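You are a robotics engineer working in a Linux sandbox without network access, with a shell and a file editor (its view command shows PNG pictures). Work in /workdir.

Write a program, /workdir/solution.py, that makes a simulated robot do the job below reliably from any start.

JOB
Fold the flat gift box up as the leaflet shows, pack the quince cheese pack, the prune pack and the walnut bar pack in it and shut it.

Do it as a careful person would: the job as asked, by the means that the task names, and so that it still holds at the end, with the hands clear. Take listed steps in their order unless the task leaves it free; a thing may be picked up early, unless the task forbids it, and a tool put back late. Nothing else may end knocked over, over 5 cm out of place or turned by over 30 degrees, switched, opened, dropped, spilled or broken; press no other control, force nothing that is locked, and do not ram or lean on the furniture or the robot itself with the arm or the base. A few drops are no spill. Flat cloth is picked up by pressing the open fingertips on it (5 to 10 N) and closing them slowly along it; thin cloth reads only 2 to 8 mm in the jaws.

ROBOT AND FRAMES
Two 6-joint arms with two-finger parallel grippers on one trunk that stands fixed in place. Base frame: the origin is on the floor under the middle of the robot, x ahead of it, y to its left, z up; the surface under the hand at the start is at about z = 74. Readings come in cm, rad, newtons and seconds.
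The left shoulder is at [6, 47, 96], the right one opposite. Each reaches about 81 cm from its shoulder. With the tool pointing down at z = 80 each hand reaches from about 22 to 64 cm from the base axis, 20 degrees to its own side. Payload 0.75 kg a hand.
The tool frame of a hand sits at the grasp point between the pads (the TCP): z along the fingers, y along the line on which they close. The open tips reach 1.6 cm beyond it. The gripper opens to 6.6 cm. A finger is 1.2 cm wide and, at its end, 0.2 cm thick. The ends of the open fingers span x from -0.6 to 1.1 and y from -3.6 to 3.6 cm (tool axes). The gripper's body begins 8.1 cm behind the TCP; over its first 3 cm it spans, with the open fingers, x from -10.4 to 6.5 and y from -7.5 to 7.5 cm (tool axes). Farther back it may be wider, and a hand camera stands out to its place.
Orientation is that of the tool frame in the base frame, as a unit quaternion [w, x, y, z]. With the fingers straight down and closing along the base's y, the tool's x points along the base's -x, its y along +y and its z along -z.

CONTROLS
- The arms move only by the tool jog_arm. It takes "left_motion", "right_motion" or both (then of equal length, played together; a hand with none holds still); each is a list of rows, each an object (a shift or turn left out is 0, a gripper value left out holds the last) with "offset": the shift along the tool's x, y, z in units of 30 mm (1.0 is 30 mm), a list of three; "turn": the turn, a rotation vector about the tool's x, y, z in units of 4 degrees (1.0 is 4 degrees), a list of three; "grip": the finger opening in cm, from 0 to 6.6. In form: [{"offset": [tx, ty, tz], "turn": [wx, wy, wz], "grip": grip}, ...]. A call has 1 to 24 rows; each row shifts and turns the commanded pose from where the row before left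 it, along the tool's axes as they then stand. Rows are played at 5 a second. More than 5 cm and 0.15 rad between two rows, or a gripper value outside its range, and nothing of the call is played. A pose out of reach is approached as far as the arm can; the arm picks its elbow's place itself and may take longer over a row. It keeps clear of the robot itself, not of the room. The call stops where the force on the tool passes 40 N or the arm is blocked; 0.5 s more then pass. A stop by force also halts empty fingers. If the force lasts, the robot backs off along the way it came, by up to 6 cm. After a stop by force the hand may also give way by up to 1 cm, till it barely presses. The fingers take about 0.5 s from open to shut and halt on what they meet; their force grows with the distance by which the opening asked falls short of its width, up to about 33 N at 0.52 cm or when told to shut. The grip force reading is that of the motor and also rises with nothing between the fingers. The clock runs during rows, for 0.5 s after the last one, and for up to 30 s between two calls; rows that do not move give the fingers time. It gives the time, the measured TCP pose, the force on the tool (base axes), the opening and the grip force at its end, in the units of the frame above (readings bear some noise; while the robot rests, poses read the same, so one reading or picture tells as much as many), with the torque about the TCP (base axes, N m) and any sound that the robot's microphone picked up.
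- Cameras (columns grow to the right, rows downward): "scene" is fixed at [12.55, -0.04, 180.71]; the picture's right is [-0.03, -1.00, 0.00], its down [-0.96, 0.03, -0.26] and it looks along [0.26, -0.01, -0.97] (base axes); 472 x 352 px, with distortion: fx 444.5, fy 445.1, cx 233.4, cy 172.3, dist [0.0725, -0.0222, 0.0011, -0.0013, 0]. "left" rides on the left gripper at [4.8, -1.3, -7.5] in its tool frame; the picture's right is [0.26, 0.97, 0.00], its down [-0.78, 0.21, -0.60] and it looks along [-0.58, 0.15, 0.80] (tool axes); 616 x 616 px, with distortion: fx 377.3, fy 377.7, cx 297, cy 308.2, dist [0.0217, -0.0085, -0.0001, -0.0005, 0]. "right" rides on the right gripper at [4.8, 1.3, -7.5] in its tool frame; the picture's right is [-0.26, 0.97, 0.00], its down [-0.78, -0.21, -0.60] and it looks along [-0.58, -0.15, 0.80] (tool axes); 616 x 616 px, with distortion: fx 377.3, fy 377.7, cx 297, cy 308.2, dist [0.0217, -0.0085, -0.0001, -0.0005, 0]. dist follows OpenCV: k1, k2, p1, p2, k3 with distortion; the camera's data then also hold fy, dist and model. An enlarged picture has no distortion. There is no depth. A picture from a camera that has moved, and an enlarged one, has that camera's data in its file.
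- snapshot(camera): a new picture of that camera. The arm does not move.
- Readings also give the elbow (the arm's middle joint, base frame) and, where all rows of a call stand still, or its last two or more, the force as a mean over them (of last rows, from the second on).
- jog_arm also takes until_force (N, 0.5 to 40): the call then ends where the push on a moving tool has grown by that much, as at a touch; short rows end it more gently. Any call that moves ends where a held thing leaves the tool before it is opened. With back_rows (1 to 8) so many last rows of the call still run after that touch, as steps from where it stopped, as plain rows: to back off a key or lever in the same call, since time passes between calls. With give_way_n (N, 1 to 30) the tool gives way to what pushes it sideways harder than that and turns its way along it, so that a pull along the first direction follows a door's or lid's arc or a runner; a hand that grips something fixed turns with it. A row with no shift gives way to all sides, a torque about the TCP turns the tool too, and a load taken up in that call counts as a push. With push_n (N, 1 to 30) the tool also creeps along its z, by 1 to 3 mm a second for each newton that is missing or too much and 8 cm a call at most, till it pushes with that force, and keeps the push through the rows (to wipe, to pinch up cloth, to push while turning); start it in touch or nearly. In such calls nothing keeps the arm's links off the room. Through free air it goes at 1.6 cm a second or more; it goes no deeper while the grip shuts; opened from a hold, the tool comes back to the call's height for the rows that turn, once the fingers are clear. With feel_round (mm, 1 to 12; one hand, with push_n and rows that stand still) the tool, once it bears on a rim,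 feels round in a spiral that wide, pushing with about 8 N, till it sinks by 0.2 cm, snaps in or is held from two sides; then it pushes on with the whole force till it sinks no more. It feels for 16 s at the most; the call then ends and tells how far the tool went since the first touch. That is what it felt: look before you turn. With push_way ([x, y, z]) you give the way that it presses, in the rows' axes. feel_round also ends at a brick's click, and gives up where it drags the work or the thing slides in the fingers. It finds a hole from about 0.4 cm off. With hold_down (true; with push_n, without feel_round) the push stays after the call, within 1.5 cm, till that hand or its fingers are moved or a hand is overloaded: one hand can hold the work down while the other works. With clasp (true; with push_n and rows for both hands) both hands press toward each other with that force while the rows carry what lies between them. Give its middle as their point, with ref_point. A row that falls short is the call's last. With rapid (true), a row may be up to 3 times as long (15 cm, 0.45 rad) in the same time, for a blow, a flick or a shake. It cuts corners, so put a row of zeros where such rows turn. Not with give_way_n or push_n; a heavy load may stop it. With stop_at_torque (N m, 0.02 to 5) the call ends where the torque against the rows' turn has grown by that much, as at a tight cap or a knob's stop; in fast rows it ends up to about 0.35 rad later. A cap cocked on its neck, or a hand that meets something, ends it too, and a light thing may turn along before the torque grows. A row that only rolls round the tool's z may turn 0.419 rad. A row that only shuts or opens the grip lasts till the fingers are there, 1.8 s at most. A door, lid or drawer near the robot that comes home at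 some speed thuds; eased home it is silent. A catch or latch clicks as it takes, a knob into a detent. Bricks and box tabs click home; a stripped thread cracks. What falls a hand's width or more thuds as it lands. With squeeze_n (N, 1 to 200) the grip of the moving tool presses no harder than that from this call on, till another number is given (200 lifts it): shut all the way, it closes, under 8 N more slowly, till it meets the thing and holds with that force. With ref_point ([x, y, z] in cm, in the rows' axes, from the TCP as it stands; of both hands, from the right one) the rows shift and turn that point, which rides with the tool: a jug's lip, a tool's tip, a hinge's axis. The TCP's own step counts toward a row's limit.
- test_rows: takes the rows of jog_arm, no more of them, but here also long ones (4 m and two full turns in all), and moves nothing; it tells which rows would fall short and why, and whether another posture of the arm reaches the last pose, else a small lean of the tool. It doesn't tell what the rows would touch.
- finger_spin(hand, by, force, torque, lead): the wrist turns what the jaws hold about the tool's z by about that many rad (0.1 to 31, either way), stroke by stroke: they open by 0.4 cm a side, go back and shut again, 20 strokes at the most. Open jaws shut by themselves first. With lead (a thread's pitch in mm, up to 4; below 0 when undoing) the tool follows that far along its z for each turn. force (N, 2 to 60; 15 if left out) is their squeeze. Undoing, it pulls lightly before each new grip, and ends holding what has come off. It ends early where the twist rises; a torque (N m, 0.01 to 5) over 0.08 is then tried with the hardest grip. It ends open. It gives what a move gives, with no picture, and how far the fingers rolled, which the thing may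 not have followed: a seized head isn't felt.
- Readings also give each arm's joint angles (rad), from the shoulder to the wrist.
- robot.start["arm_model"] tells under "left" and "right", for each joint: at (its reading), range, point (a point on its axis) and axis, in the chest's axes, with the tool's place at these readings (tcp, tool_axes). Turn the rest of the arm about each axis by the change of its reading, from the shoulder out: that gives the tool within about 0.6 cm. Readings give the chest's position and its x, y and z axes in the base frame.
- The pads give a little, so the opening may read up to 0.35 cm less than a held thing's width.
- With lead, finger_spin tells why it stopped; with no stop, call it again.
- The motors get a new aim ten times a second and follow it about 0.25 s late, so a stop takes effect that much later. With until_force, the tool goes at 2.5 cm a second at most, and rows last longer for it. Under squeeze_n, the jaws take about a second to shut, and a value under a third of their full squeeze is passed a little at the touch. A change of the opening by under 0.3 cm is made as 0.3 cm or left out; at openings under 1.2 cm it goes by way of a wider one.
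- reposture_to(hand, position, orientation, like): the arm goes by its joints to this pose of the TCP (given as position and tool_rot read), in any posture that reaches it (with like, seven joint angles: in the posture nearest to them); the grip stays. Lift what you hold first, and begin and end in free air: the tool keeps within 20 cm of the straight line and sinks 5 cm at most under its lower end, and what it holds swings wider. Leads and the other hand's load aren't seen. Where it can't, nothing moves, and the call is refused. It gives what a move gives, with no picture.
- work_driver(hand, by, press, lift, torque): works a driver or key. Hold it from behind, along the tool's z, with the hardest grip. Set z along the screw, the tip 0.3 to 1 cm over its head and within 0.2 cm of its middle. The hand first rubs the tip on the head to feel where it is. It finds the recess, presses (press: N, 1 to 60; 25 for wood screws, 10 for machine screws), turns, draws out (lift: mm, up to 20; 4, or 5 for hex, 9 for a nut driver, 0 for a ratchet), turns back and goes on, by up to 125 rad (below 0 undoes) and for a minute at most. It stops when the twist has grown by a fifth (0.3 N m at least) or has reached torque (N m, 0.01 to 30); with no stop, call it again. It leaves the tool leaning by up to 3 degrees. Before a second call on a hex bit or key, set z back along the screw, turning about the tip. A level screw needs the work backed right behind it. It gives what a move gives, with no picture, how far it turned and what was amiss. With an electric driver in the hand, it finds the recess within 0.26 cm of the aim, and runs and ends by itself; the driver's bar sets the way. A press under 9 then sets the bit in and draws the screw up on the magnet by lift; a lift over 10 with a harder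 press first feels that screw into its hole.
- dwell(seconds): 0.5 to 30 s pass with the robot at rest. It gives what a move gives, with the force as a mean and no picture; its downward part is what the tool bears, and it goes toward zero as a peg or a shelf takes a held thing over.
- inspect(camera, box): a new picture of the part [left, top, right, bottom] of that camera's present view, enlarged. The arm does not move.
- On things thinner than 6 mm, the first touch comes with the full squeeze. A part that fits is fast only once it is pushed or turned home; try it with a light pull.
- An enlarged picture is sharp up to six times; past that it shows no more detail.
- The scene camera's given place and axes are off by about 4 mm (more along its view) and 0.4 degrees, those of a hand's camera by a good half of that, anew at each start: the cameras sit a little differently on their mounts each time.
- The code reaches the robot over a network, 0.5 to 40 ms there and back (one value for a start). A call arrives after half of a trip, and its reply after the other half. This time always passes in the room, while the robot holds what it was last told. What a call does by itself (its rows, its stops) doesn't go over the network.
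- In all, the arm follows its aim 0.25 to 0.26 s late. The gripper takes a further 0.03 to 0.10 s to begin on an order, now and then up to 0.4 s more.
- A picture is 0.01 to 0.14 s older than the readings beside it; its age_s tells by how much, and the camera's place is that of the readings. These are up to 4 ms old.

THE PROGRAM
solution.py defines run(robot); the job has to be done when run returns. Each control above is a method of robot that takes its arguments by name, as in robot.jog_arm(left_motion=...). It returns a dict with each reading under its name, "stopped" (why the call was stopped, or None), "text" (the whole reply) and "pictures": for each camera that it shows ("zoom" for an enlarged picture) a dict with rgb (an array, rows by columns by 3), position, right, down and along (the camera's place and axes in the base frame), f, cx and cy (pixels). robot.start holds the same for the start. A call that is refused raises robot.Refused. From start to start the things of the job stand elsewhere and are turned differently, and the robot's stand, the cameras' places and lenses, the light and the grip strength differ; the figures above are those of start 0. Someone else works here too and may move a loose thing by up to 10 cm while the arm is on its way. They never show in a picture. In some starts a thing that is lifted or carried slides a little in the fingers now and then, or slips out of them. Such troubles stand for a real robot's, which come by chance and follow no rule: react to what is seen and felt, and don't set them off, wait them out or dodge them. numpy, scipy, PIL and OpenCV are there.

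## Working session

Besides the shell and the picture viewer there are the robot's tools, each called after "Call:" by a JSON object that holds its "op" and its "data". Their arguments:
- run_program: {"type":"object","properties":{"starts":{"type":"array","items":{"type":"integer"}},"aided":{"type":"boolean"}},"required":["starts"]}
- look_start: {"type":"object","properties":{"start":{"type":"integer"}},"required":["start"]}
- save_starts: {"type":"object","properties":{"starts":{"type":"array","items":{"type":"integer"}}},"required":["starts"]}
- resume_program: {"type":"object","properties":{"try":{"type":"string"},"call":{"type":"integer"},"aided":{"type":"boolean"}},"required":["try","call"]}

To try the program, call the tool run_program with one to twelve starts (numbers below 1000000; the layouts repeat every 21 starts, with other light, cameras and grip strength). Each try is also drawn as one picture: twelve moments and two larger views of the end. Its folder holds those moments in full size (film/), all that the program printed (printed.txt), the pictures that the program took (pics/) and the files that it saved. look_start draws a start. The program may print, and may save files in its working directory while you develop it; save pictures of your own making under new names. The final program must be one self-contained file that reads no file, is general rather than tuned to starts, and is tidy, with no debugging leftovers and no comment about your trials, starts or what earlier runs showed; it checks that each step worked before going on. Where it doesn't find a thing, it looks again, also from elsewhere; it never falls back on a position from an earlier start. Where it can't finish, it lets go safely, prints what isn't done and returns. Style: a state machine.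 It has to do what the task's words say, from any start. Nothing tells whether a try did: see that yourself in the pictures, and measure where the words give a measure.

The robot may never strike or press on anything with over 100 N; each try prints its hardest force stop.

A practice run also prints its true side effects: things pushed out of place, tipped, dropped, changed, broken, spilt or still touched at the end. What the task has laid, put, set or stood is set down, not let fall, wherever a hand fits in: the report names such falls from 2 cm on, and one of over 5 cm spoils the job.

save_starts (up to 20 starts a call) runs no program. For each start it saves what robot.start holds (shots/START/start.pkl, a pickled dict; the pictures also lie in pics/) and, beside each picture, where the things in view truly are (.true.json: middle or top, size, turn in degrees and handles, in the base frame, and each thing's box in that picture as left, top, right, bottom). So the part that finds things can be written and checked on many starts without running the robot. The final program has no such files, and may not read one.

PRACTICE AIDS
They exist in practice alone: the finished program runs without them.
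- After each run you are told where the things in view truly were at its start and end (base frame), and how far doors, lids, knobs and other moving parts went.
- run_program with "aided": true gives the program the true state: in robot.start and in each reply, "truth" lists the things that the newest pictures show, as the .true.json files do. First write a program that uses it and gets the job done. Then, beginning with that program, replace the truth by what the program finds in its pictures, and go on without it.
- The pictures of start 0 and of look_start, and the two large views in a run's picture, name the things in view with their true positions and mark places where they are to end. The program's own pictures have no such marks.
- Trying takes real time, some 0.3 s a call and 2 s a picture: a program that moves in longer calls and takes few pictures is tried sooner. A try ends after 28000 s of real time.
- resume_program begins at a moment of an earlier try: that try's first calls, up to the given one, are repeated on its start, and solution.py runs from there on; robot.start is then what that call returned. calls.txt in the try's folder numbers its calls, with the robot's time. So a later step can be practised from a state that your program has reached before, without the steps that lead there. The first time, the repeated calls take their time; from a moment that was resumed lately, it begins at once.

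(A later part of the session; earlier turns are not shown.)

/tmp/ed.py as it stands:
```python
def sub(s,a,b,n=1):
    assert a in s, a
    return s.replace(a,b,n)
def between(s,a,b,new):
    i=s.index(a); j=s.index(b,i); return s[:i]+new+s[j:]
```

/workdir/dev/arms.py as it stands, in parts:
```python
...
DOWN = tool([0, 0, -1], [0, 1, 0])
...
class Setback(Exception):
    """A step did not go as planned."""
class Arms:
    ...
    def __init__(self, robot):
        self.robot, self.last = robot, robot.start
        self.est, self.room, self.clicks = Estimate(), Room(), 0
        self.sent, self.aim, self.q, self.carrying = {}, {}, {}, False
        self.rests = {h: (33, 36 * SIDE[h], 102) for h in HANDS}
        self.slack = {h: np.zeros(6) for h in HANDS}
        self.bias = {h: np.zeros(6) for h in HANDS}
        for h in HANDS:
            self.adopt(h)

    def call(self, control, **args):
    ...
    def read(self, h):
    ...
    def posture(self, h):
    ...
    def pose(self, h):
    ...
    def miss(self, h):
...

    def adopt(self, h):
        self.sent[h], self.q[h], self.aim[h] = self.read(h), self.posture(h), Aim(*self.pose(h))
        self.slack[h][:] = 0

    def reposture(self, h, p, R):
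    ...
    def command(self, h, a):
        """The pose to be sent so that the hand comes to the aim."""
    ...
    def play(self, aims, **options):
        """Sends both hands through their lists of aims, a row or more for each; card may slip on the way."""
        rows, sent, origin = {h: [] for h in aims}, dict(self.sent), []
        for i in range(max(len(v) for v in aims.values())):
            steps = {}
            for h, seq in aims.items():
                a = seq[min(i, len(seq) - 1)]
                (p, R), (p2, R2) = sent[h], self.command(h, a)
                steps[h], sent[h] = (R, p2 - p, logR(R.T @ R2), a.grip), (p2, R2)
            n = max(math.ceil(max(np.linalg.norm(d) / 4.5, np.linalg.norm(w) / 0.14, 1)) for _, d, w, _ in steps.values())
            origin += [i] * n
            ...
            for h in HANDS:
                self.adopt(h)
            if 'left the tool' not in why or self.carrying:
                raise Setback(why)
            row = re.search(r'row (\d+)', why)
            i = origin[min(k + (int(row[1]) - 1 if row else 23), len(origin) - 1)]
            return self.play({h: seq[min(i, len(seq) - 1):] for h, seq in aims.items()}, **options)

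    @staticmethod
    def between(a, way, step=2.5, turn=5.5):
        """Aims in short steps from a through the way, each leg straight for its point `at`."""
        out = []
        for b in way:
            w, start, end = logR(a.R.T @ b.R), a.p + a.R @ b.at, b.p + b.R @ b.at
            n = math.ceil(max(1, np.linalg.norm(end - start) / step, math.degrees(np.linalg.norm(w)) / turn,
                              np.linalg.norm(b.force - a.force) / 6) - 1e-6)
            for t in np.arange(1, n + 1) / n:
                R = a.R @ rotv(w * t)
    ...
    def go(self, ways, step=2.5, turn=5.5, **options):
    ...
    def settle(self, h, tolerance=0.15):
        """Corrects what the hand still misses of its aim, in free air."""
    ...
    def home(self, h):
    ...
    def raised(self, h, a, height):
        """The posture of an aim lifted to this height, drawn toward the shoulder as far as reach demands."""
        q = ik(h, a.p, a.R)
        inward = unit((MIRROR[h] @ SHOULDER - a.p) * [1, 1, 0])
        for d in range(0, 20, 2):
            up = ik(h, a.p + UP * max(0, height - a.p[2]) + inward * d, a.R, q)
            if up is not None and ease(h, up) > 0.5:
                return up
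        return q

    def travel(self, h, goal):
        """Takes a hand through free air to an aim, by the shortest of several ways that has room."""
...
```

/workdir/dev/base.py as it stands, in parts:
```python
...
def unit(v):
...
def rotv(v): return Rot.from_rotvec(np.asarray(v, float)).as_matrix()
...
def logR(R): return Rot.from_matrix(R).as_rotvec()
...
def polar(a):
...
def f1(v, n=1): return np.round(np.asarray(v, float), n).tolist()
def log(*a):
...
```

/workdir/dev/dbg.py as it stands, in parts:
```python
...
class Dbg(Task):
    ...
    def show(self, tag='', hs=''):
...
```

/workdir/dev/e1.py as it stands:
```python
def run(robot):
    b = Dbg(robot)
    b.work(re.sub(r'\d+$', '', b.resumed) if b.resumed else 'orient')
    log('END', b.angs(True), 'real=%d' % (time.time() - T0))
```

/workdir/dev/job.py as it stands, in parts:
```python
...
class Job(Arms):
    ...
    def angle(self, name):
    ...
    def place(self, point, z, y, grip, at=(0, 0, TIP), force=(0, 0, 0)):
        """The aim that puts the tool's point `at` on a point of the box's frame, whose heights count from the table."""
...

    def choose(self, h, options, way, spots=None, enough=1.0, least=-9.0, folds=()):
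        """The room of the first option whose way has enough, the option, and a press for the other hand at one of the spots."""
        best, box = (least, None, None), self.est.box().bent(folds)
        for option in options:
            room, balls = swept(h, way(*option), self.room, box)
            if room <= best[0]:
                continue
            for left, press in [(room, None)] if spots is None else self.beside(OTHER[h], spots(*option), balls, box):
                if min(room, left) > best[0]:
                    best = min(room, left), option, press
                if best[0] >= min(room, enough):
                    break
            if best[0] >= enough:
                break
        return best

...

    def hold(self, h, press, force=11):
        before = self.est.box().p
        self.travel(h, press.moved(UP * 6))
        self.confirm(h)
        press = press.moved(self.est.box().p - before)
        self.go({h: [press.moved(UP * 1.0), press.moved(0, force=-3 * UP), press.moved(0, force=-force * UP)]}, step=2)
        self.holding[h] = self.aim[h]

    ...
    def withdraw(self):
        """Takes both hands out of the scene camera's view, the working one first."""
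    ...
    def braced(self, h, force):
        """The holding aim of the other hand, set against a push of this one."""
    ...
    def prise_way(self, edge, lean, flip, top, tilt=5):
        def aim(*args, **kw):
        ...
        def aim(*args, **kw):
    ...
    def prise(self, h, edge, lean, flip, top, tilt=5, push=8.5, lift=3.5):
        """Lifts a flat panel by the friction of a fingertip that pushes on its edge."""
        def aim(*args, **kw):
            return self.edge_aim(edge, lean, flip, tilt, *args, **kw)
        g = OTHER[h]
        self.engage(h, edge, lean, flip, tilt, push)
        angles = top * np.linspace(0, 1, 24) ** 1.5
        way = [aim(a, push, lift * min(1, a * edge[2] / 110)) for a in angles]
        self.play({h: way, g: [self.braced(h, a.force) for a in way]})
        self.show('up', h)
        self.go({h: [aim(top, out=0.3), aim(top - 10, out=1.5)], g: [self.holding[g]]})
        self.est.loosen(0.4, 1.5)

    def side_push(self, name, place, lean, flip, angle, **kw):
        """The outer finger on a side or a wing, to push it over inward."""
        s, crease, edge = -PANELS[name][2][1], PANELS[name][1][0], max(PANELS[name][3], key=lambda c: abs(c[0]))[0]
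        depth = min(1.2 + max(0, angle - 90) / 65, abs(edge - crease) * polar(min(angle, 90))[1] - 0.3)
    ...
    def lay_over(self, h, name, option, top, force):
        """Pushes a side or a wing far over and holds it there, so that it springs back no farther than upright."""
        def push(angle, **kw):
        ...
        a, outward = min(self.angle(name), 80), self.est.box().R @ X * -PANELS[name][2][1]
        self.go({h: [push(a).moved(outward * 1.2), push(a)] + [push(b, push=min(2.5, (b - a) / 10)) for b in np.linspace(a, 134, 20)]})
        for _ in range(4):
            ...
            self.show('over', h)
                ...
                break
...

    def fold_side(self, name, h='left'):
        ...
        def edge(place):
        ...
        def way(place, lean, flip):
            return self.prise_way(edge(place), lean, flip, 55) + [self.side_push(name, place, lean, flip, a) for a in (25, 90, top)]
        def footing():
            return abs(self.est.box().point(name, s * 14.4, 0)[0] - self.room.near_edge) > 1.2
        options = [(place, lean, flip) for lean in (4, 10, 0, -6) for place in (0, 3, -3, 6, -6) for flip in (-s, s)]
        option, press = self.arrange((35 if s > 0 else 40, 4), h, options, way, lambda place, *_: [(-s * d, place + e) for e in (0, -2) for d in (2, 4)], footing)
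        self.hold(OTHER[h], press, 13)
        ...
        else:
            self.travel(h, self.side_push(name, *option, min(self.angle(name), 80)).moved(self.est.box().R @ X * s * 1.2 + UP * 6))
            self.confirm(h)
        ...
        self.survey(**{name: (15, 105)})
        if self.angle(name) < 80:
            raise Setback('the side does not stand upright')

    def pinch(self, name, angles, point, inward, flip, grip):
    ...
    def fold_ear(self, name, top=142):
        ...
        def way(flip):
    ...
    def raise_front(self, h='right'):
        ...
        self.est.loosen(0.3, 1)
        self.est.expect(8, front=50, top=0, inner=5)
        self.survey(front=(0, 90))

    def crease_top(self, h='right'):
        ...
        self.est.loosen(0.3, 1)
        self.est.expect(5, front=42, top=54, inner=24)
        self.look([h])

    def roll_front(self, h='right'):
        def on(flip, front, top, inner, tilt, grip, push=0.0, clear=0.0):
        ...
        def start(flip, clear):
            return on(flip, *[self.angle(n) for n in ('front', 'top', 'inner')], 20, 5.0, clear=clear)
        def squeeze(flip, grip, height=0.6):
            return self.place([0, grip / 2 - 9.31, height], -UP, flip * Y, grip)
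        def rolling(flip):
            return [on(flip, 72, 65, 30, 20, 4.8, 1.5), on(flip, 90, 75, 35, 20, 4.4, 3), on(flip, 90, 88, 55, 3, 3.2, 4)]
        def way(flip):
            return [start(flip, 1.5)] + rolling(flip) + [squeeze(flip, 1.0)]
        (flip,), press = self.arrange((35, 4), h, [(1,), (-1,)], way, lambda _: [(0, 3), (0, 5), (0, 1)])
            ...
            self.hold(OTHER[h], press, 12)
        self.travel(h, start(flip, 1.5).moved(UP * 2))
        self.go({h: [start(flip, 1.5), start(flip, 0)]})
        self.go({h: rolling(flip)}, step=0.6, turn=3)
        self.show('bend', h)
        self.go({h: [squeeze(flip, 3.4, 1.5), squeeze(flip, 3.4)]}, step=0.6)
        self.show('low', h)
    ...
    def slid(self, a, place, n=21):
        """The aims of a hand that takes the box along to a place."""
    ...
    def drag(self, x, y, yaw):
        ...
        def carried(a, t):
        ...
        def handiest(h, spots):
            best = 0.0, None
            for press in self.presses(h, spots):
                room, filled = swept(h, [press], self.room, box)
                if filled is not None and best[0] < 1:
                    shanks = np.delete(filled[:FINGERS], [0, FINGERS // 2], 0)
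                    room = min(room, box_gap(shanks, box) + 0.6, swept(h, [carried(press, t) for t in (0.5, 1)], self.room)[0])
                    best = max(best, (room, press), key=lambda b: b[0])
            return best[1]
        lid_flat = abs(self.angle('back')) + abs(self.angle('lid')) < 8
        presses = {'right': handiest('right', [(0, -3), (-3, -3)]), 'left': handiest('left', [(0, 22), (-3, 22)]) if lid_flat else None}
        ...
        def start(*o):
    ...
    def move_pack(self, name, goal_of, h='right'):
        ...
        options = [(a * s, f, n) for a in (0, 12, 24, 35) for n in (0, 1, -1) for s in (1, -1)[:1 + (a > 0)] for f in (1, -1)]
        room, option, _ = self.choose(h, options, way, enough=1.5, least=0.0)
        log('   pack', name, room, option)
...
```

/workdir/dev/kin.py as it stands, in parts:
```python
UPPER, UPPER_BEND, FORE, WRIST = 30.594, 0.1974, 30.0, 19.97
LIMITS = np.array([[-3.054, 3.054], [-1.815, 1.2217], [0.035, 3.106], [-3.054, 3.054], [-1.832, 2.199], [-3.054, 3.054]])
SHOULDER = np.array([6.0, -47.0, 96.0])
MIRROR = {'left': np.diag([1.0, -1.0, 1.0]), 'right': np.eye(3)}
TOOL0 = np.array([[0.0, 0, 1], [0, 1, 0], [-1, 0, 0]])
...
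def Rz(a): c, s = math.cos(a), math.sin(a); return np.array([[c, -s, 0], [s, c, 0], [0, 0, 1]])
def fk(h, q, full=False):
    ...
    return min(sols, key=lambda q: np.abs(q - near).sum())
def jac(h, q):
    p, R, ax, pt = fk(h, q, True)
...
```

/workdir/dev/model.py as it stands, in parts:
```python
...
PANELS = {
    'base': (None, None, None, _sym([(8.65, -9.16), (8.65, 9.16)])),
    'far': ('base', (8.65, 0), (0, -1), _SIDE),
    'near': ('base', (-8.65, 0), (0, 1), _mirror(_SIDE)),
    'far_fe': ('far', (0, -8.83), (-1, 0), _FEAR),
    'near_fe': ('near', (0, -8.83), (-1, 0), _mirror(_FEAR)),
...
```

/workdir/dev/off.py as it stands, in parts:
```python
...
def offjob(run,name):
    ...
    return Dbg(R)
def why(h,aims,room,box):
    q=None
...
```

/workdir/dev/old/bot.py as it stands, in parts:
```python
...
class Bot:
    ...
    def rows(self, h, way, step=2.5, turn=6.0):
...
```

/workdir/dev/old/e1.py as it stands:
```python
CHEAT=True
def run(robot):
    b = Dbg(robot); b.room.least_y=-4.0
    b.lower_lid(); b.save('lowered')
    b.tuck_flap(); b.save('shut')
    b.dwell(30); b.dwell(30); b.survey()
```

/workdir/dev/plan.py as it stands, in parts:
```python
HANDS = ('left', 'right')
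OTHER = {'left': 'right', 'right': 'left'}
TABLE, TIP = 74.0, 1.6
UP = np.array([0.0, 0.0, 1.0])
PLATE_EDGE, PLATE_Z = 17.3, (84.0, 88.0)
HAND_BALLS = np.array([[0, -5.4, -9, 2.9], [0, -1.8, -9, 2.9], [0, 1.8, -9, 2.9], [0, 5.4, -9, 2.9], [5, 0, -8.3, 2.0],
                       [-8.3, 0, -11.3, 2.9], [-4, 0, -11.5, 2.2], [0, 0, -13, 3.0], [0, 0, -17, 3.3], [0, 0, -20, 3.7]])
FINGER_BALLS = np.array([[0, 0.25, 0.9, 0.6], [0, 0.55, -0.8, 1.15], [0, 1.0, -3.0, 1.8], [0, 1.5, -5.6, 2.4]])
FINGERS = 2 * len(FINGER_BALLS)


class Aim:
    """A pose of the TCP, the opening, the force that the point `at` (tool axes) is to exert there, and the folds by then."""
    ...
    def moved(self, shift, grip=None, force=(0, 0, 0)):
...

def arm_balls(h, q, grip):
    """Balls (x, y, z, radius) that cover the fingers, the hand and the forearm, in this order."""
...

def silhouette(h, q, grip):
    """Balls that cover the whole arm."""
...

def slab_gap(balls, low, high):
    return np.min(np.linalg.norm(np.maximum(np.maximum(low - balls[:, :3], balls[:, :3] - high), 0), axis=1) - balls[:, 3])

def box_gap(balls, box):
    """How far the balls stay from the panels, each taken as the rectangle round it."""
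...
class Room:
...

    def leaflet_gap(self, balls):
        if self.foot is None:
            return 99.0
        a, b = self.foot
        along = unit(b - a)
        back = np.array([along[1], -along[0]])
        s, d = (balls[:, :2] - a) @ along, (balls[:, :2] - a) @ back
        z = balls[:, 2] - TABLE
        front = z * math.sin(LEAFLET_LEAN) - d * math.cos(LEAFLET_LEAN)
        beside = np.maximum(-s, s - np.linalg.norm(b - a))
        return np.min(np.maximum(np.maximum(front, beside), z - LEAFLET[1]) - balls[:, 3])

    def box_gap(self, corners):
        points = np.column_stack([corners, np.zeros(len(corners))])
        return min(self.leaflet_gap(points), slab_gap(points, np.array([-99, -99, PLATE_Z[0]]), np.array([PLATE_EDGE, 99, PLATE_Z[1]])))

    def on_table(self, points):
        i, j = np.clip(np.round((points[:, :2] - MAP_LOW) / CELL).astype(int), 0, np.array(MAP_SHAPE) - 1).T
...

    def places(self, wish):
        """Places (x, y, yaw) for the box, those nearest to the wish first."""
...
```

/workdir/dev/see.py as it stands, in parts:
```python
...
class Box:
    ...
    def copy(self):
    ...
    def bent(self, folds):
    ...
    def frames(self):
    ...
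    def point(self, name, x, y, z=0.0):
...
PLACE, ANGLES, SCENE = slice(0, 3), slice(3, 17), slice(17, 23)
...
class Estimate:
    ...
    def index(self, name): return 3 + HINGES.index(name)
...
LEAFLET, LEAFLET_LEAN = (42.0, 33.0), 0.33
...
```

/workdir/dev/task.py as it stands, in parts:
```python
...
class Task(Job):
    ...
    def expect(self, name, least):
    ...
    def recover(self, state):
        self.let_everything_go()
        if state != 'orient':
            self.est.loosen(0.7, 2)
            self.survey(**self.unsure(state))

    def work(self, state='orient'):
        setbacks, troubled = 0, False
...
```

```bash
cd /workdir/dev; python3 - <<'E'
exec(open('/tmp/ed.py').read())
s=open('plan.py').read()
s=between(s,"def arm_balls(","def silhouette(",'''def hand_balls(grip):
    """Balls (x, y, z, radius) that cover the fingers and then the hand, in tool axes."""
    finger = FINGER_BALLS + [0, grip / 2, 0, 0]
    return np.vstack([finger, finger * [1, -1, 1, 1], HAND_BALLS])


def placed_balls(p, R, elbow, local):
    """The balls of the hand and then of the forearm, for one pose or an array of them."""
    wrist = (p - R[..., 2] * WRIST)[..., None, :]
    forearm = wrist + np.linspace(0.15, 1, 7)[:, None] * (elbow[..., None, :] - wrist)
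    centres = np.concatenate([p[..., None, :] + local[..., :3] @ R.swapaxes(-1, -2), forearm], -2)
    return np.concatenate([centres, np.broadcast_to(RADII[:, None], (*centres.shape[:-1], 1))], -1)


def arm_balls(h, q, grip):
    p, R, _, pts = fk(h, q, True)
    return placed_balls(p, R, pts[2], hand_balls(grip))


''')
s=sub(s,"FINGERS = 2 * len(FINGER_BALLS)\n","FINGERS = 2 * len(FINGER_BALLS)\nRADII = np.r_[FINGER_BALLS[:, 3], FINGER_BALLS[:, 3], HAND_BALLS[:, 3], 4.2, 4.2, [3.6] * 5]\nSTAY = np.eye(3)[None], np.zeros((1, 3))\n")
s=between(s,"def slab_gap(","def box_gap(",'''def plate_gap(balls):
    out = np.maximum([PLATE_EDGE, PLATE_Z[1]] * np.array([-1, -1]) + balls[..., 0:3:2], [0, 0])
    out[..., 1] += np.maximum(PLATE_Z[0] - balls[..., 2], 0)
    return np.min(np.linalg.norm(out, axis=-1) - balls[..., 3], -1)


''')
s=between(s,"    def leaflet_gap(","    def on_table(",'''    def leaflet_gap(self, balls):
        if self.foot is None:
            return 99.0
        a, b = self.foot
        along = unit(b - a)
        s, d, z = (balls[..., :2] - a) @ along, (balls[..., :2] - a) @ [along[1], -along[0]], balls[..., 2] - TABLE
        front = z * math.sin(LEAFLET_LEAN) - d * math.cos(LEAFLET_LEAN)
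        return np.min(np.max([front, -s, s - LEAFLET[0], z - LEAFLET[1]], 0) - balls[..., 3], -1)

    def box_gap(self, corners):
        """How well a box stands: clear of the leaflet and the robot, with its base on the table."""
        points = np.concatenate([corners, 0 * corners[..., :1]], -1)
        return np.minimum(np.minimum(self.leaflet_gap(points), plate_gap(points)), corners[..., :4, 0].min(-1) - self.near_edge + 2.5)

''')
s=s[:s.index("    def places(self")]+'''    def places(self):
        """Places (x, y, yaw) to which the box may be slid."""
        return np.array(list(itertools.product(np.arange(30.0, 46), np.arange(self.least_y, 11, 2.0), np.radians(range(-10, 11, 5)))))

    def gap(self, balls):
        table = np.min(balls[..., FINGERS:, 2] - balls[..., FINGERS:, 3], -1) - TABLE
        return np.minimum(np.minimum(plate_gap(balls) + 0.3, table), self.leaflet_gap(balls) - 0.3)


def ease(q):
    """How far postures are from the ends of the arm's reach and of its joints, weighed like centimetres."""
    stretch = np.sqrt(UPPER ** 2 + FORE ** 2 + 2 * UPPER * FORE * np.cos(q[..., 2] - UPPER_BEND))
    joints = np.minimum(q - LIMITS[:, 0], LIMITS[:, 1] - q).min(-1)
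    return np.min([59.6 - stretch, 12 * (joints - 0.08), 10 * (q[..., 4] - 0.25)], 0)


def moved_by(moves, points):
    """These points after each of the moves, which are a turn and a shift."""
    return np.asarray(points) @ moves[0].swapaxes(1, 2) + moves[1][:, None]


def swept(h, aims, room, box=None, moves=STAY):
    """The least room that a hand has at these aims after each move of the work, and the balls that it fills after the first."""
    P, R = moved_by(moves, [a.p for a in aims]), moves[0][:, None] @ np.array([a.R for a in aims])
    q, elbows, beyond = postures(h, P, R)
    balls = placed_balls(P, R, elbows, np.array([hand_balls(6.6 if a.grip is None else a.grip) for a in aims]))
    least = np.minimum(ease(np.unwrap(q, axis=1)) - 3 * beyond, room.gap(balls)).min(1)
    for a, filled in zip(aims, balls[0]):
        if box is not None and a.folds is not None:
            least = np.minimum(least, box_gap(filled[FINGERS:], box.bent(a.folds)) + 1.2)
    return least, np.vstack(balls[0])
'''
s=sub(s,"np.maximum([PLATE_EDGE, PLATE_Z[1]] * np.array([-1, -1]) + balls[..., 0:3:2], [0, 0])","np.maximum(balls[..., 0:3:2] - [PLATE_EDGE, PLATE_Z[1]], 0)")
open('plan.py','w').write(s)

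s=open('kin.py').read()
s=between(s,"def ik(","def jac(",'''def postures(h, p, R):
    """For one pose or an array of them: the joint angles, the elbow's place, and how far the pose is beyond reach."""
    M = MIRROR[h]
    w = (p - R[..., 2] * WRIST) @ M - SHOULDER
    span = np.linalg.norm(w, axis=-1)
    bend = np.arccos(np.clip((span ** 2 - UPPER ** 2 - FORE ** 2) / (2 * UPPER * FORE), -1, 1))
    swing = np.arctan2(w[..., 1], w[..., 0])
    upper = np.arccos(w[..., 2] / span) - np.arctan2(FORE * np.sin(bend), UPPER + FORE * np.cos(bend))
    F = Rot.from_euler('ZY', np.stack([swing, upper + bend - math.pi / 2], -1).reshape(-1, 2)).as_matrix().reshape(R.shape)
    W = F.swapaxes(-1, -2) @ M @ R @ M @ TOOL0.T
    q = np.stack([swing, upper - UPPER_BEND, bend + UPPER_BEND, np.arctan2(W[..., 1, 0], -W[..., 2, 0]),
                  np.arccos(np.clip(W[..., 0, 0], -1, 1)), np.arctan2(W[..., 0, 1], W[..., 0, 2])], -1)
    return q, (SHOULDER + w - F[..., 0] * FORE) @ M, np.maximum(span - UPPER - FORE, 0)
def ik(h, p, R, near=None):
    """The joint angles for a pose, of its two wrist postures the nearer one; None beyond reach."""
    q, _, beyond = postures(h, p, R)
    if beyond > 0 or near is None:
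        return None if beyond > 0 else q
    both = np.array([q, q * [1, 1, 1, 1, -1, 1] + [0, 0, 0, math.pi, 0, math.pi]])
    both[:, 3::2] = near[3::2] + (both[:, 3::2] - near[3::2] + math.pi) % (2 * math.pi) - math.pi
    return both[np.abs(both - near).sum(1).argmin()]
''')
open('kin.py','w').write(s)

s=open('arms.py').read()
s=sub(s,"ease(h, up)","ease(up)")
s=between(s,"        rows, sent, origin = {h: [] for h in aims}","    @staticmethod\n    def between",'''        rows, poses, origin = {h: [] for h in aims}, {h: [self.sent[h]] for h in aims}, []
        for i in range(max(len(v) for v in aims.values())):
            steps = {}
            for h, seq in aims.items():
                a = seq[min(i, len(seq) - 1)]
                (p, R), (p2, R2) = poses[h][-1], self.command(h, a)
                steps[h] = p, R, p2 - p, logR(R.T @ R2), a.grip
            n = max(math.ceil(max(np.linalg.norm(d) / 4.5, np.linalg.norm(w) / 0.14, 1)) for _, _, d, w, _ in steps.values())
            origin += [i] * n
            for h, (p, R, d, w, grip) in steps.items():
                for j in range(1, n + 1):
                    row = {'offset': (poses[h][-1][1].T @ d / n / 3).tolist(), 'turn': (np.degrees(w) / n / 4).tolist()}
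                    rows[h].append(row if grip is None else dict(row, grip=float(grip)))
                    poses[h].append((p + d * j / n, R @ rotv(w * j / n)))
        self.aim.update({h: seq[-1] for h, seq in aims.items()})
        for k in range(0, len(origin), 24):
            reply = self.call('jog_arm', **{h + '_motion': v[k:k + 24] for h, v in rows.items()}, **options)
            short = [line for line in reply['text'].splitlines() if 'out of reach' in line]
            why = reply['stopped'] or ' '.join(short)
            row = re.search(r'row (\\d+)', why)
            played = min(k + (int(row[1]) if row else 24), len(origin))
            self.sent.update({h: v[played] for h, v in poses.items()})
            if not why:
                continue
            rest = {h: aims[h][min(origin[played - 1], len(aims[h]) - 1):] if h in aims else [self.aim[h]] for h in HANDS}
            for h in HANDS:
                self.adopt(h, keep_command=not reply['stopped'] and h + ' hand' not in why)
            if 'left the tool' not in why or self.carrying:
                raise Setback(why)
            return self.play(rest, **options)

''')
s=sub(s,'''    def adopt(self, h):
        self.sent[h], self.q[h], self.aim[h] = self.read(h), self.posture(h), Aim(*self.pose(h))
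''','''    def adopt(self, h, keep_command=False):
        self.q[h], self.aim[h] = self.posture(h), Aim(*self.pose(h))
        if not keep_command:
            self.sent[h] = self.read(h)
''')
s=sub(s,'''            for h in HANDS:
                self.adopt(h)
            raise Setback(str(refusal))''','''            for h in HANDS:
                self.adopt(h, keep_command=True)
            raise Setback(str(refusal))''')
open('arms.py','w').write(s)

s=open('job.py').read()
s=between(s,"    def choose(self","    def hold(self",'''    def rank(self, h, options, way, spots, enough, folds, moves):
        """For each move of the box: the room of the first option whose way has enough, that option, and a press for the other hand."""
        box, presses = self.est.box().bent(folds), {}
        best, picks = np.full(len(moves[0]), -9.0), [(None, None)] * len(moves[0])
        for option in options:
            room, balls = swept(h, way(*option), self.room, box, moves)
            room = np.minimum(room, enough)
            if spots is not None and (room > best).any():
                where = tuple(spots(*option))
                presses[where] = presses.get(where) or list(self.beside(OTHER[h], where, box, moves))
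                choices = ((np.minimum(own, gap(balls, filled) + 0.2), press) for own, filled, press in presses[where])
            else:
                choices = [(room, None)]
            for left, press in choices:
                both = np.minimum(room, left)
                for i in np.flatnonzero(both > best):
                    best[i], picks[i] = both[i], (option, press)
                if (best >= room).all():
                    break
            if (best >= enough).all():
                break
        return best, picks

    def choose(self, h, options, way, spots=None, enough=1.0, least=-1.0, folds=()):
        best, picks = self.rank(h, options, way, spots, enough, folds, STAY)
        return (best[0], *picks[0]) if best[0] > least else (best[0], None, None)

    def beside(self, g, spots, box, moves):
        for press in self.presses(g, spots):
            own, filled = swept(g, [press, press.moved(UP * 6)], self.room, box, moves)
            shanks = np.delete(filled[:FINGERS], [0, FINGERS // 2], 0)
            yield np.minimum(own, box_gap(shanks, box) + 1.2), filled, press

    def corners(self):
        Rs, ts = self.est.box().frames()
        return np.array([t + R @ [*c, 0] for R, t, panel in zip(Rs, ts, PANELS.values()) for c in panel[3]])

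    def standing(self, moves, footing):
        """How well the box stands after each move; at its point `footing`, a fingertip must not come down on the table's edge."""
        room = self.room.box_gap(moved_by(moves, self.corners()))
        if footing is not None:
            room = np.minimum(room, np.abs(moved_by(moves, [self.est.box().point('base', *footing)])[:, 0, 0] - self.room.near_edge) - 0.4)
        return room

    def best_place(self, wish, h, options, way, spots, footing, folds):
        """The place for the box that leaves the hands most room and is near the wish, and that room."""
        here, places = self.est.x[PLACE].copy(), np.vstack([[*wish, 0], self.room.places()])
        turns = np.array([Rz(yaw) for yaw in places[:, 2]])
        moves = turns, places * [1, 1, 0] - turns @ [*wish, 0]
        self.est.x[PLACE] = places[0]
        rooms = np.minimum(self.rank(h, options, way, spots, 1.8, folds, moves)[0], self.standing(moves, footing))
        self.est.x[PLACE] = here
        best = 1 + np.argmax((rooms - 0.05 * np.linalg.norm((places - places[0]) * [1, 0.7, 15], axis=1))[1:])
        return places[best], rooms[best]

    def arrange(self, wish, h, options, way, spots=None, footing=None, folds=()):
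        """Chooses an option and a press; where the hands have too little room, first slides the box to a better place."""
        best = None
        for attempt in range(5):
            room, option, press = self.choose(h, options, way, spots, 1.3, folds=folds)
            room = min(room, self.standing(STAY, footing)[0], self.est.box().p[1] - self.room.least_y + 2.5)
            log('   choose', h, round(room, 1), option, '' if press is None else f1(np.r_[(press.p + press.R[:, 2] * TIP - self.est.box().p) @ self.est.box().R, press.R[:, 2] @ self.est.box().R]))
            if room < 0.9 and best is None:
                best = self.best_place(wish, h, options, way, spots, footing, folds)
                log('   place', f1(best[0], 2), round(best[1], 1))
            if room >= 0.9 or room > max(-0.3, min(0.9, best[1] - 0.4) - 0.2 * attempt):
                return option, press
            if best[1] < -0.3:
                break
            (self.carry_box if 'front' in self.done else self.drag)(*best[0])
        raise Setback('the hands have no room')

''')
s=between(s,"        def footing():","        options = [(place, lean, flip) for lean in (4","")
s=sub(s,"for d in (2, 4)], footing)","for d in (2, 4)], (s * 14.4, 0))")
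s=sub(s,'''            return self.prise_way(edge(place), lean, flip, 55) + [self.side_push(name, place, lean, flip, a) for a in (25, 90, top)]''','''            pushes = [self.side_push(name, place, lean, flip, a) for a in (18, 90, top)]
            return self.prise_way(edge(place), lean, flip, 55) + [pushes[0].moved(self.est.box().R @ X * s * 0.9)] + pushes[1:]''')
s=sub(s,'''        self.go({h: [push(a).moved(outward * 1.2), push(a)] + [push(b''','''        self.go({h: [push(a).moved(outward * 0.9)]})
        self.settle(h, 0.3)
        self.go({h: [push(a)] + [push(b''')
s=sub(s,"self.est.box().R @ X * s * 1.2 + UP * 6","self.est.box().R @ X * s * 0.9 + UP * 6")
s=sub(s,'''        self.show('up', h)
''','''        self.show('up', h)
        lag = -self.miss(h) @ self.est.box().R @ (polar(top)[0] * UP - polar(top)[1] * edge[1])
        if lag > 0.5:
            more = aim(top, push, lift + min(5, 3.5 * lag))
            self.play({h: self.between(way[-1], [more], step=0.5) * 2, g: [self.braced(h, more.force)]})
            self.show('more', h)
''')
s=sub(s,'''        if self.angle(name) < 80:
            raise Setback('the side does not stand upright')
''','')
s=between(s,"            for press in self.presses(h, spots):\n                room, filled = swept(h, [press]","            return best[1]",'''            for press in self.presses(h, spots):
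                (room,), filled = swept(h, [press], self.room, box)
                shanks = np.delete(filled[:FINGERS], [0, FINGERS // 2], 0)
                room = min(room, box_gap(shanks, box) + 0.6, *swept(h, [carried(press, t) for t in (0, 0.5, 1)], self.room)[0])
                best = max(best, (room, press), key=lambda b: b[0])
                if best[0] >= 1:
                    break
''')
s=sub(s,"self.est.expect(8, front=50, top=0, inner=5)","self.est.expect(3, front=47, top=4, inner=17)")
s=sub(s,"self.est.expect(5, front=42, top=54, inner=24)","self.est.expect(5, front=38, top=48, inner=19)")
s=sub(s,"20, 5.0, clear=clear)","20, 6.0, clear=clear)")
s=sub(s,'''        def squeeze(flip, grip, height=0.6):
            return self.place([0, grip / 2 - 9.31, height], -UP, flip * Y, grip)''','''        def squeeze(flip, grip, height=0.6, out=0.0):
            return self.place([0, grip / 2 - 9.31 - out, height], -UP, flip * Y, grip)''')
s=sub(s,"[on(flip, 72, 65, 30, 20, 4.8, 1.5), on(flip, 90, 75, 35, 20, 4.4, 3), on(flip, 90, 88, 55, 3, 3.2, 4)]","[on(flip, 72, 65, 30, 20, 6.0, 1.5), on(flip, 90, 75, 35, 20, 5.6, 3), on(flip, 90, 88, 55, 3, 4.4, 4)]")
s=sub(s,"self.go({h: [squeeze(flip, 3.4, 1.5), squeeze(flip, 3.4)]}, step=0.6)","self.go({h: [squeeze(flip, 4.4, 1.5, 1.0), squeeze(flip, 4.0, out=0.6), squeeze(flip, 3.4)]}, step=0.6)")
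s=sub(s,"return [start(flip, 1.5)] + rolling","return [start(flip, 2.2)] + rolling")
s=sub(s,'''        self.travel(h, start(flip, 1.5).moved(UP * 2))
        self.go({h: [start(flip, 1.5), start(flip, 0)]})''','''        self.travel(h, start(flip, 2.2).moved(UP * 3))
        self.go({h: [start(flip, 2.2)]})
        self.settle(h, 0.3)
        self.go({h: [start(flip, 0)]})''')
s=sub(s,"options, way, enough=1.5, least=0.0)","options, way, enough=1.5, least=0.0)")
open('job.py','w').write(s)

s=open('task.py').read()
s=sub(s,'''        if state != 'orient':
            self.est.loosen''','''        if state != 'orient':
            self.withdraw()
            for h in HANDS:
                self.reposture(h, self.home(h).p, DOWN)
            self.est.loosen''')
open('task.py','w').write(s)
s=open('off.py').read(); s=s[:s.index('def why(')]; open('off.py','w').write(s)
E
cat > /tmp/s.py <<'E'
exec(open('/workdir/dev/off.py').read())
import time
rng=np.random.default_rng(0)
for h in HANDS:
    for i in range(200):
        q=rng.uniform([-1,-.5,.5,-3,-1.5,-3],[1,1,2.5,3,1.5,3]); p,R,ax,pts=fk(h,q,True)
        q2=ik(h,p,R,q); e=postures(h,p,R)[1]
        if np.abs(q2-q).max()>1e-6 and abs(q2[0]-q[0])<1 or (np.abs(e-pts[2]).max()>1e-6 and abs(q2[0]-q[0])<1): print('bad',q,q2)
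print(sorted(x.split('/')[-1] for x in glob.glob('/workdir/runs/043_start5/ck*')))
for ck,f in (('sides74',lambda b:b.fold_side('near')),('sides37',lambda b:b.fold_side('far')),('ears109',lambda b:b.fold_ear('near_fe')),('ears155',lambda b:b.fold_ear('far_fe'))):
    b=offjob(43,ck); t=time.time()
    def stop(*a): raise StopIteration
    b.drag=b.hold=stop
    open('/tmp/log.txt','w')
    try: f(b)
    except StopIteration: pass
    print(ck,round(time.time()-t,1),open('/tmp/log.txt').read())
E
python3 /tmp/s.py
```

```text
['ck_calibrate4.pkl', 'ck_clear19.pkl', 'ck_ears109.pkl', 'ck_ears139.pkl', 'ck_ears155.pkl', 'ck_ears184.pkl', 'ck_ears200.pkl', 'ck_front_roll239.pkl', 'ck_front_top223.pkl', 'ck_front_up200.pkl', 'ck_sides109.pkl', 'ck_sides37.pkl', 'ck_sides74.pkl']
sides74 5.5    choose left -2.6 None 
   place [41.0, 4.0, 0.0] 0.9

sides37 4.5    choose left 0.5 (6, 10, -1) [-4.0, 4.0, 0.5, 0.4, 0.4, -0.8]
   place [33.0, 6.0, 0.09] 1.7

ears109 0.6    choose right -0.9 (-1,) [0.0, 5.0, 0.4, 0.4, -0.2, -0.9]
   place [38.0, 6.0, 0.09] 1.8

ears155 0.6    choose right -4.2 None 
   place [34.0, 4.0, 0.0] 1.7
```

```bash
cd /workdir/dev; cat >> off.py <<'E'
def why(h,aims,room,box):
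    for a in aims:
        q,e,bey=postures(h,a.p,a.R); B=placed_balls(a.p,a.R,e,hand_balls(6.6 if a.grip is None else a.grip))
        pl=[plate_gap(B[i:i+1]) for i in range(len(B))]
        print('  ease %.1f plate %.1f(ball %d) leaflet %.1f table %.1f box %.1f'%(ease(q)-3*bey,min(pl)+.3,np.argmin(pl),room.leaflet_gap(B)-.3,(B[FINGERS:,2]-B[FINGERS:,3]).min()-TABLE,box_gap(B[FINGERS:],box.bent(a.folds or {}))+1.2),f1(q,2),f1(a.p))
def grab(b,f):
    got={}
    def stop(*a,**k): got['a']=a; got['k']=k; raise StopIteration
    b.arrange=stop
    try: f(b)
    except StopIteration: pass
    return got['a'],got['k']
E
cat > /tmp/s.py <<'E'
exec(open('/workdir/dev/off.py').read())
b=offjob(43,'sides74'); (wish,h,options,way,spots,_),k=grab(b,lambda b:b.fold_side('near'))
for x,y in ((39,4),(41,4),(43,4),(41,8)):
    b.est.x[PLACE]=x,y,0
    r1,o1,_=b.choose(h,options,way,None,5,-9); r,o,p=b.choose(h,options,way,spots,5,-9)
    print(x,y,'alone',round(r1,1),o1,'with',round(r,1),o,'gap',round(gap(swept(h,way(*o),b.room)[1],swept('right',[p,p.moved(UP*6)],b.room)[1]),1))
    if x==41 and y==4: why(h,way(*o),b.room,b.est.box()); why('right',[p,p.moved(UP*6)],b.room,b.est.box())
E
python3 /tmp/s.py
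```

```text
39 4 alone -0.5 (0, 10, 1) with -0.5 (0, 10, 1) gap 0.1
41 4 alone 1.5 (0, 10, 1) with 0.8 (-6, 4, 1) gap 0.8
  ease 2.8 plate 4.0(ball 11) leaflet 20.7 table 13.5 box 14.7 [1.14, 0.75, 1.24, -0.06, 1.06, 2.74] [29.6, -1.9, 81.9]
  ease 2.7 plate 3.4(ball 11) leaflet 18.9 table 7.5 box 8.7 [1.14, 0.85, 1.26, -0.06, 0.93, 2.75] [29.4, -1.9, 75.9]
  ease 3.5 plate 6.5(ball 11) leaflet 17.3 table 11.7 box 12.6 [1.09, 0.82, 1.16, -0.05, 1.06, 2.69] [32.6, -1.9, 80.1]
  ease 3.1 plate 4.9(ball 11) leaflet 19.1 table 12.2 box 13.3 [1.12, 0.79, 1.21, -0.06, 1.04, 2.72] [30.9, -1.9, 80.6]
  ease 1.2 plate 1.5(ball 11) leaflet 21.4 table 7.3 box 9.1 [1.19, 0.82, 1.33, -0.18, 0.88, 2.88] [28.3, -2.0, 76.3]
  ease 2.7 plate 6.9(ball 11) leaflet 17.5 table 10.9 box 11.8 [1.1, 0.82, 1.17, -0.15, 1.01, 2.75] [33.7, -2.0, 79.9]
  ease 2.6 plate 10.7(ball 11) leaflet 13.5 table 9.4 box 10.3 [1.04, 0.92, 1.04, -0.13, 1.04, 2.67] [37.5, -2.0, 78.4]
  ease 2.5 plate 19.8(ball 22) leaflet 1.4 table 2.2 box 1.6 [0.6, 0.93, 1.33, 1.01, 0.94, -1.96] [43.4, -5.1, 75.9]
  ease 4.0 plate 20.5(ball 11) leaflet 3.4 table 8.2 box 7.1 [0.6, 0.81, 1.35, 0.95, 1.0, -1.86] [43.4, -5.1, 81.9]
43 4 alone 3.5 (-3, 10, -1) with 0.5 (-3, 10, 1) gap 0.3
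41 8 alone 1.5 (0, 10, 1) with 0.8 (-6, 10, 1) gap 0.6
```

```bash
cd /workdir/dev; ls -l --time-style=full-iso ../runs/043_start*/{ck_calibrate4.pkl,log.txt} | cut -c30-; cat > s <<'E'
#!/usr/bin/env python3
# s [run] : compact summary of all starts of a run
import sys,glob,re
pre=sys.argv[1] if len(sys.argv)>1 else sorted(glob.glob('/workdir/runs/*'))[-1].split('/')[-1][:3]
for d in sorted(glob.glob(f'/workdir/runs/{pre}*')):
    try: L=open(d+'/log.txt').read().split('\n')
    except OSError: print(d,'no log'); continue
    out=[]; last=None; wrong={}
    for i,l in enumerate(L):
        if l.startswith('=='):
            s=l.split()
            if s[1]!=last: out.append(f'{s[1]}{s[2][2:]}')
            last=s[1]
        elif l.startswith('SETBACK'): out.append('\n  !! '+l[8:130]+'\n    ')
        elif l.startswith('   place'): out.append('>')
        elif 'Error' in l or l.startswith('  File'): out.append('\n'+l)
        elif l.startswith('END'): out.append('\n  '+l)
        elif 'SOUND' in l and 'click' not in l: out.append('['+l.strip()[6:60]+']')
        elif 'SOUND' in l: out.append('click')
        m=re.search(r'WRONG \{(.*?)\}',l)
        if m and '?' not in m[1]:
            for w in m[1].split(', '):
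                n,v=w.split(': '); a,b=map(float,v.split('/'))
                if abs(a-b)>9 and abs(a-b-wrong.get(n,0))>5: out.append(f'({n} {v})')
                wrong[n]=a-b
    print(d.split('/')[-1],' '.join(out))
E
chmod +x s; ./mk e1.py
```

```text
0 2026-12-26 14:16:52.998990535 +0000 ../runs/043_start0/ck_calibrate4.pkl
1 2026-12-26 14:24:01.605353004 +0000 ../runs/043_start0/log.txt
3 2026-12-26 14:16:53.031816375 +0000 ../runs/043_start5/ck_calibrate4.pkl
3 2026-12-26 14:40:28.533308682 +0000 ../runs/043_start5/log.txt
```

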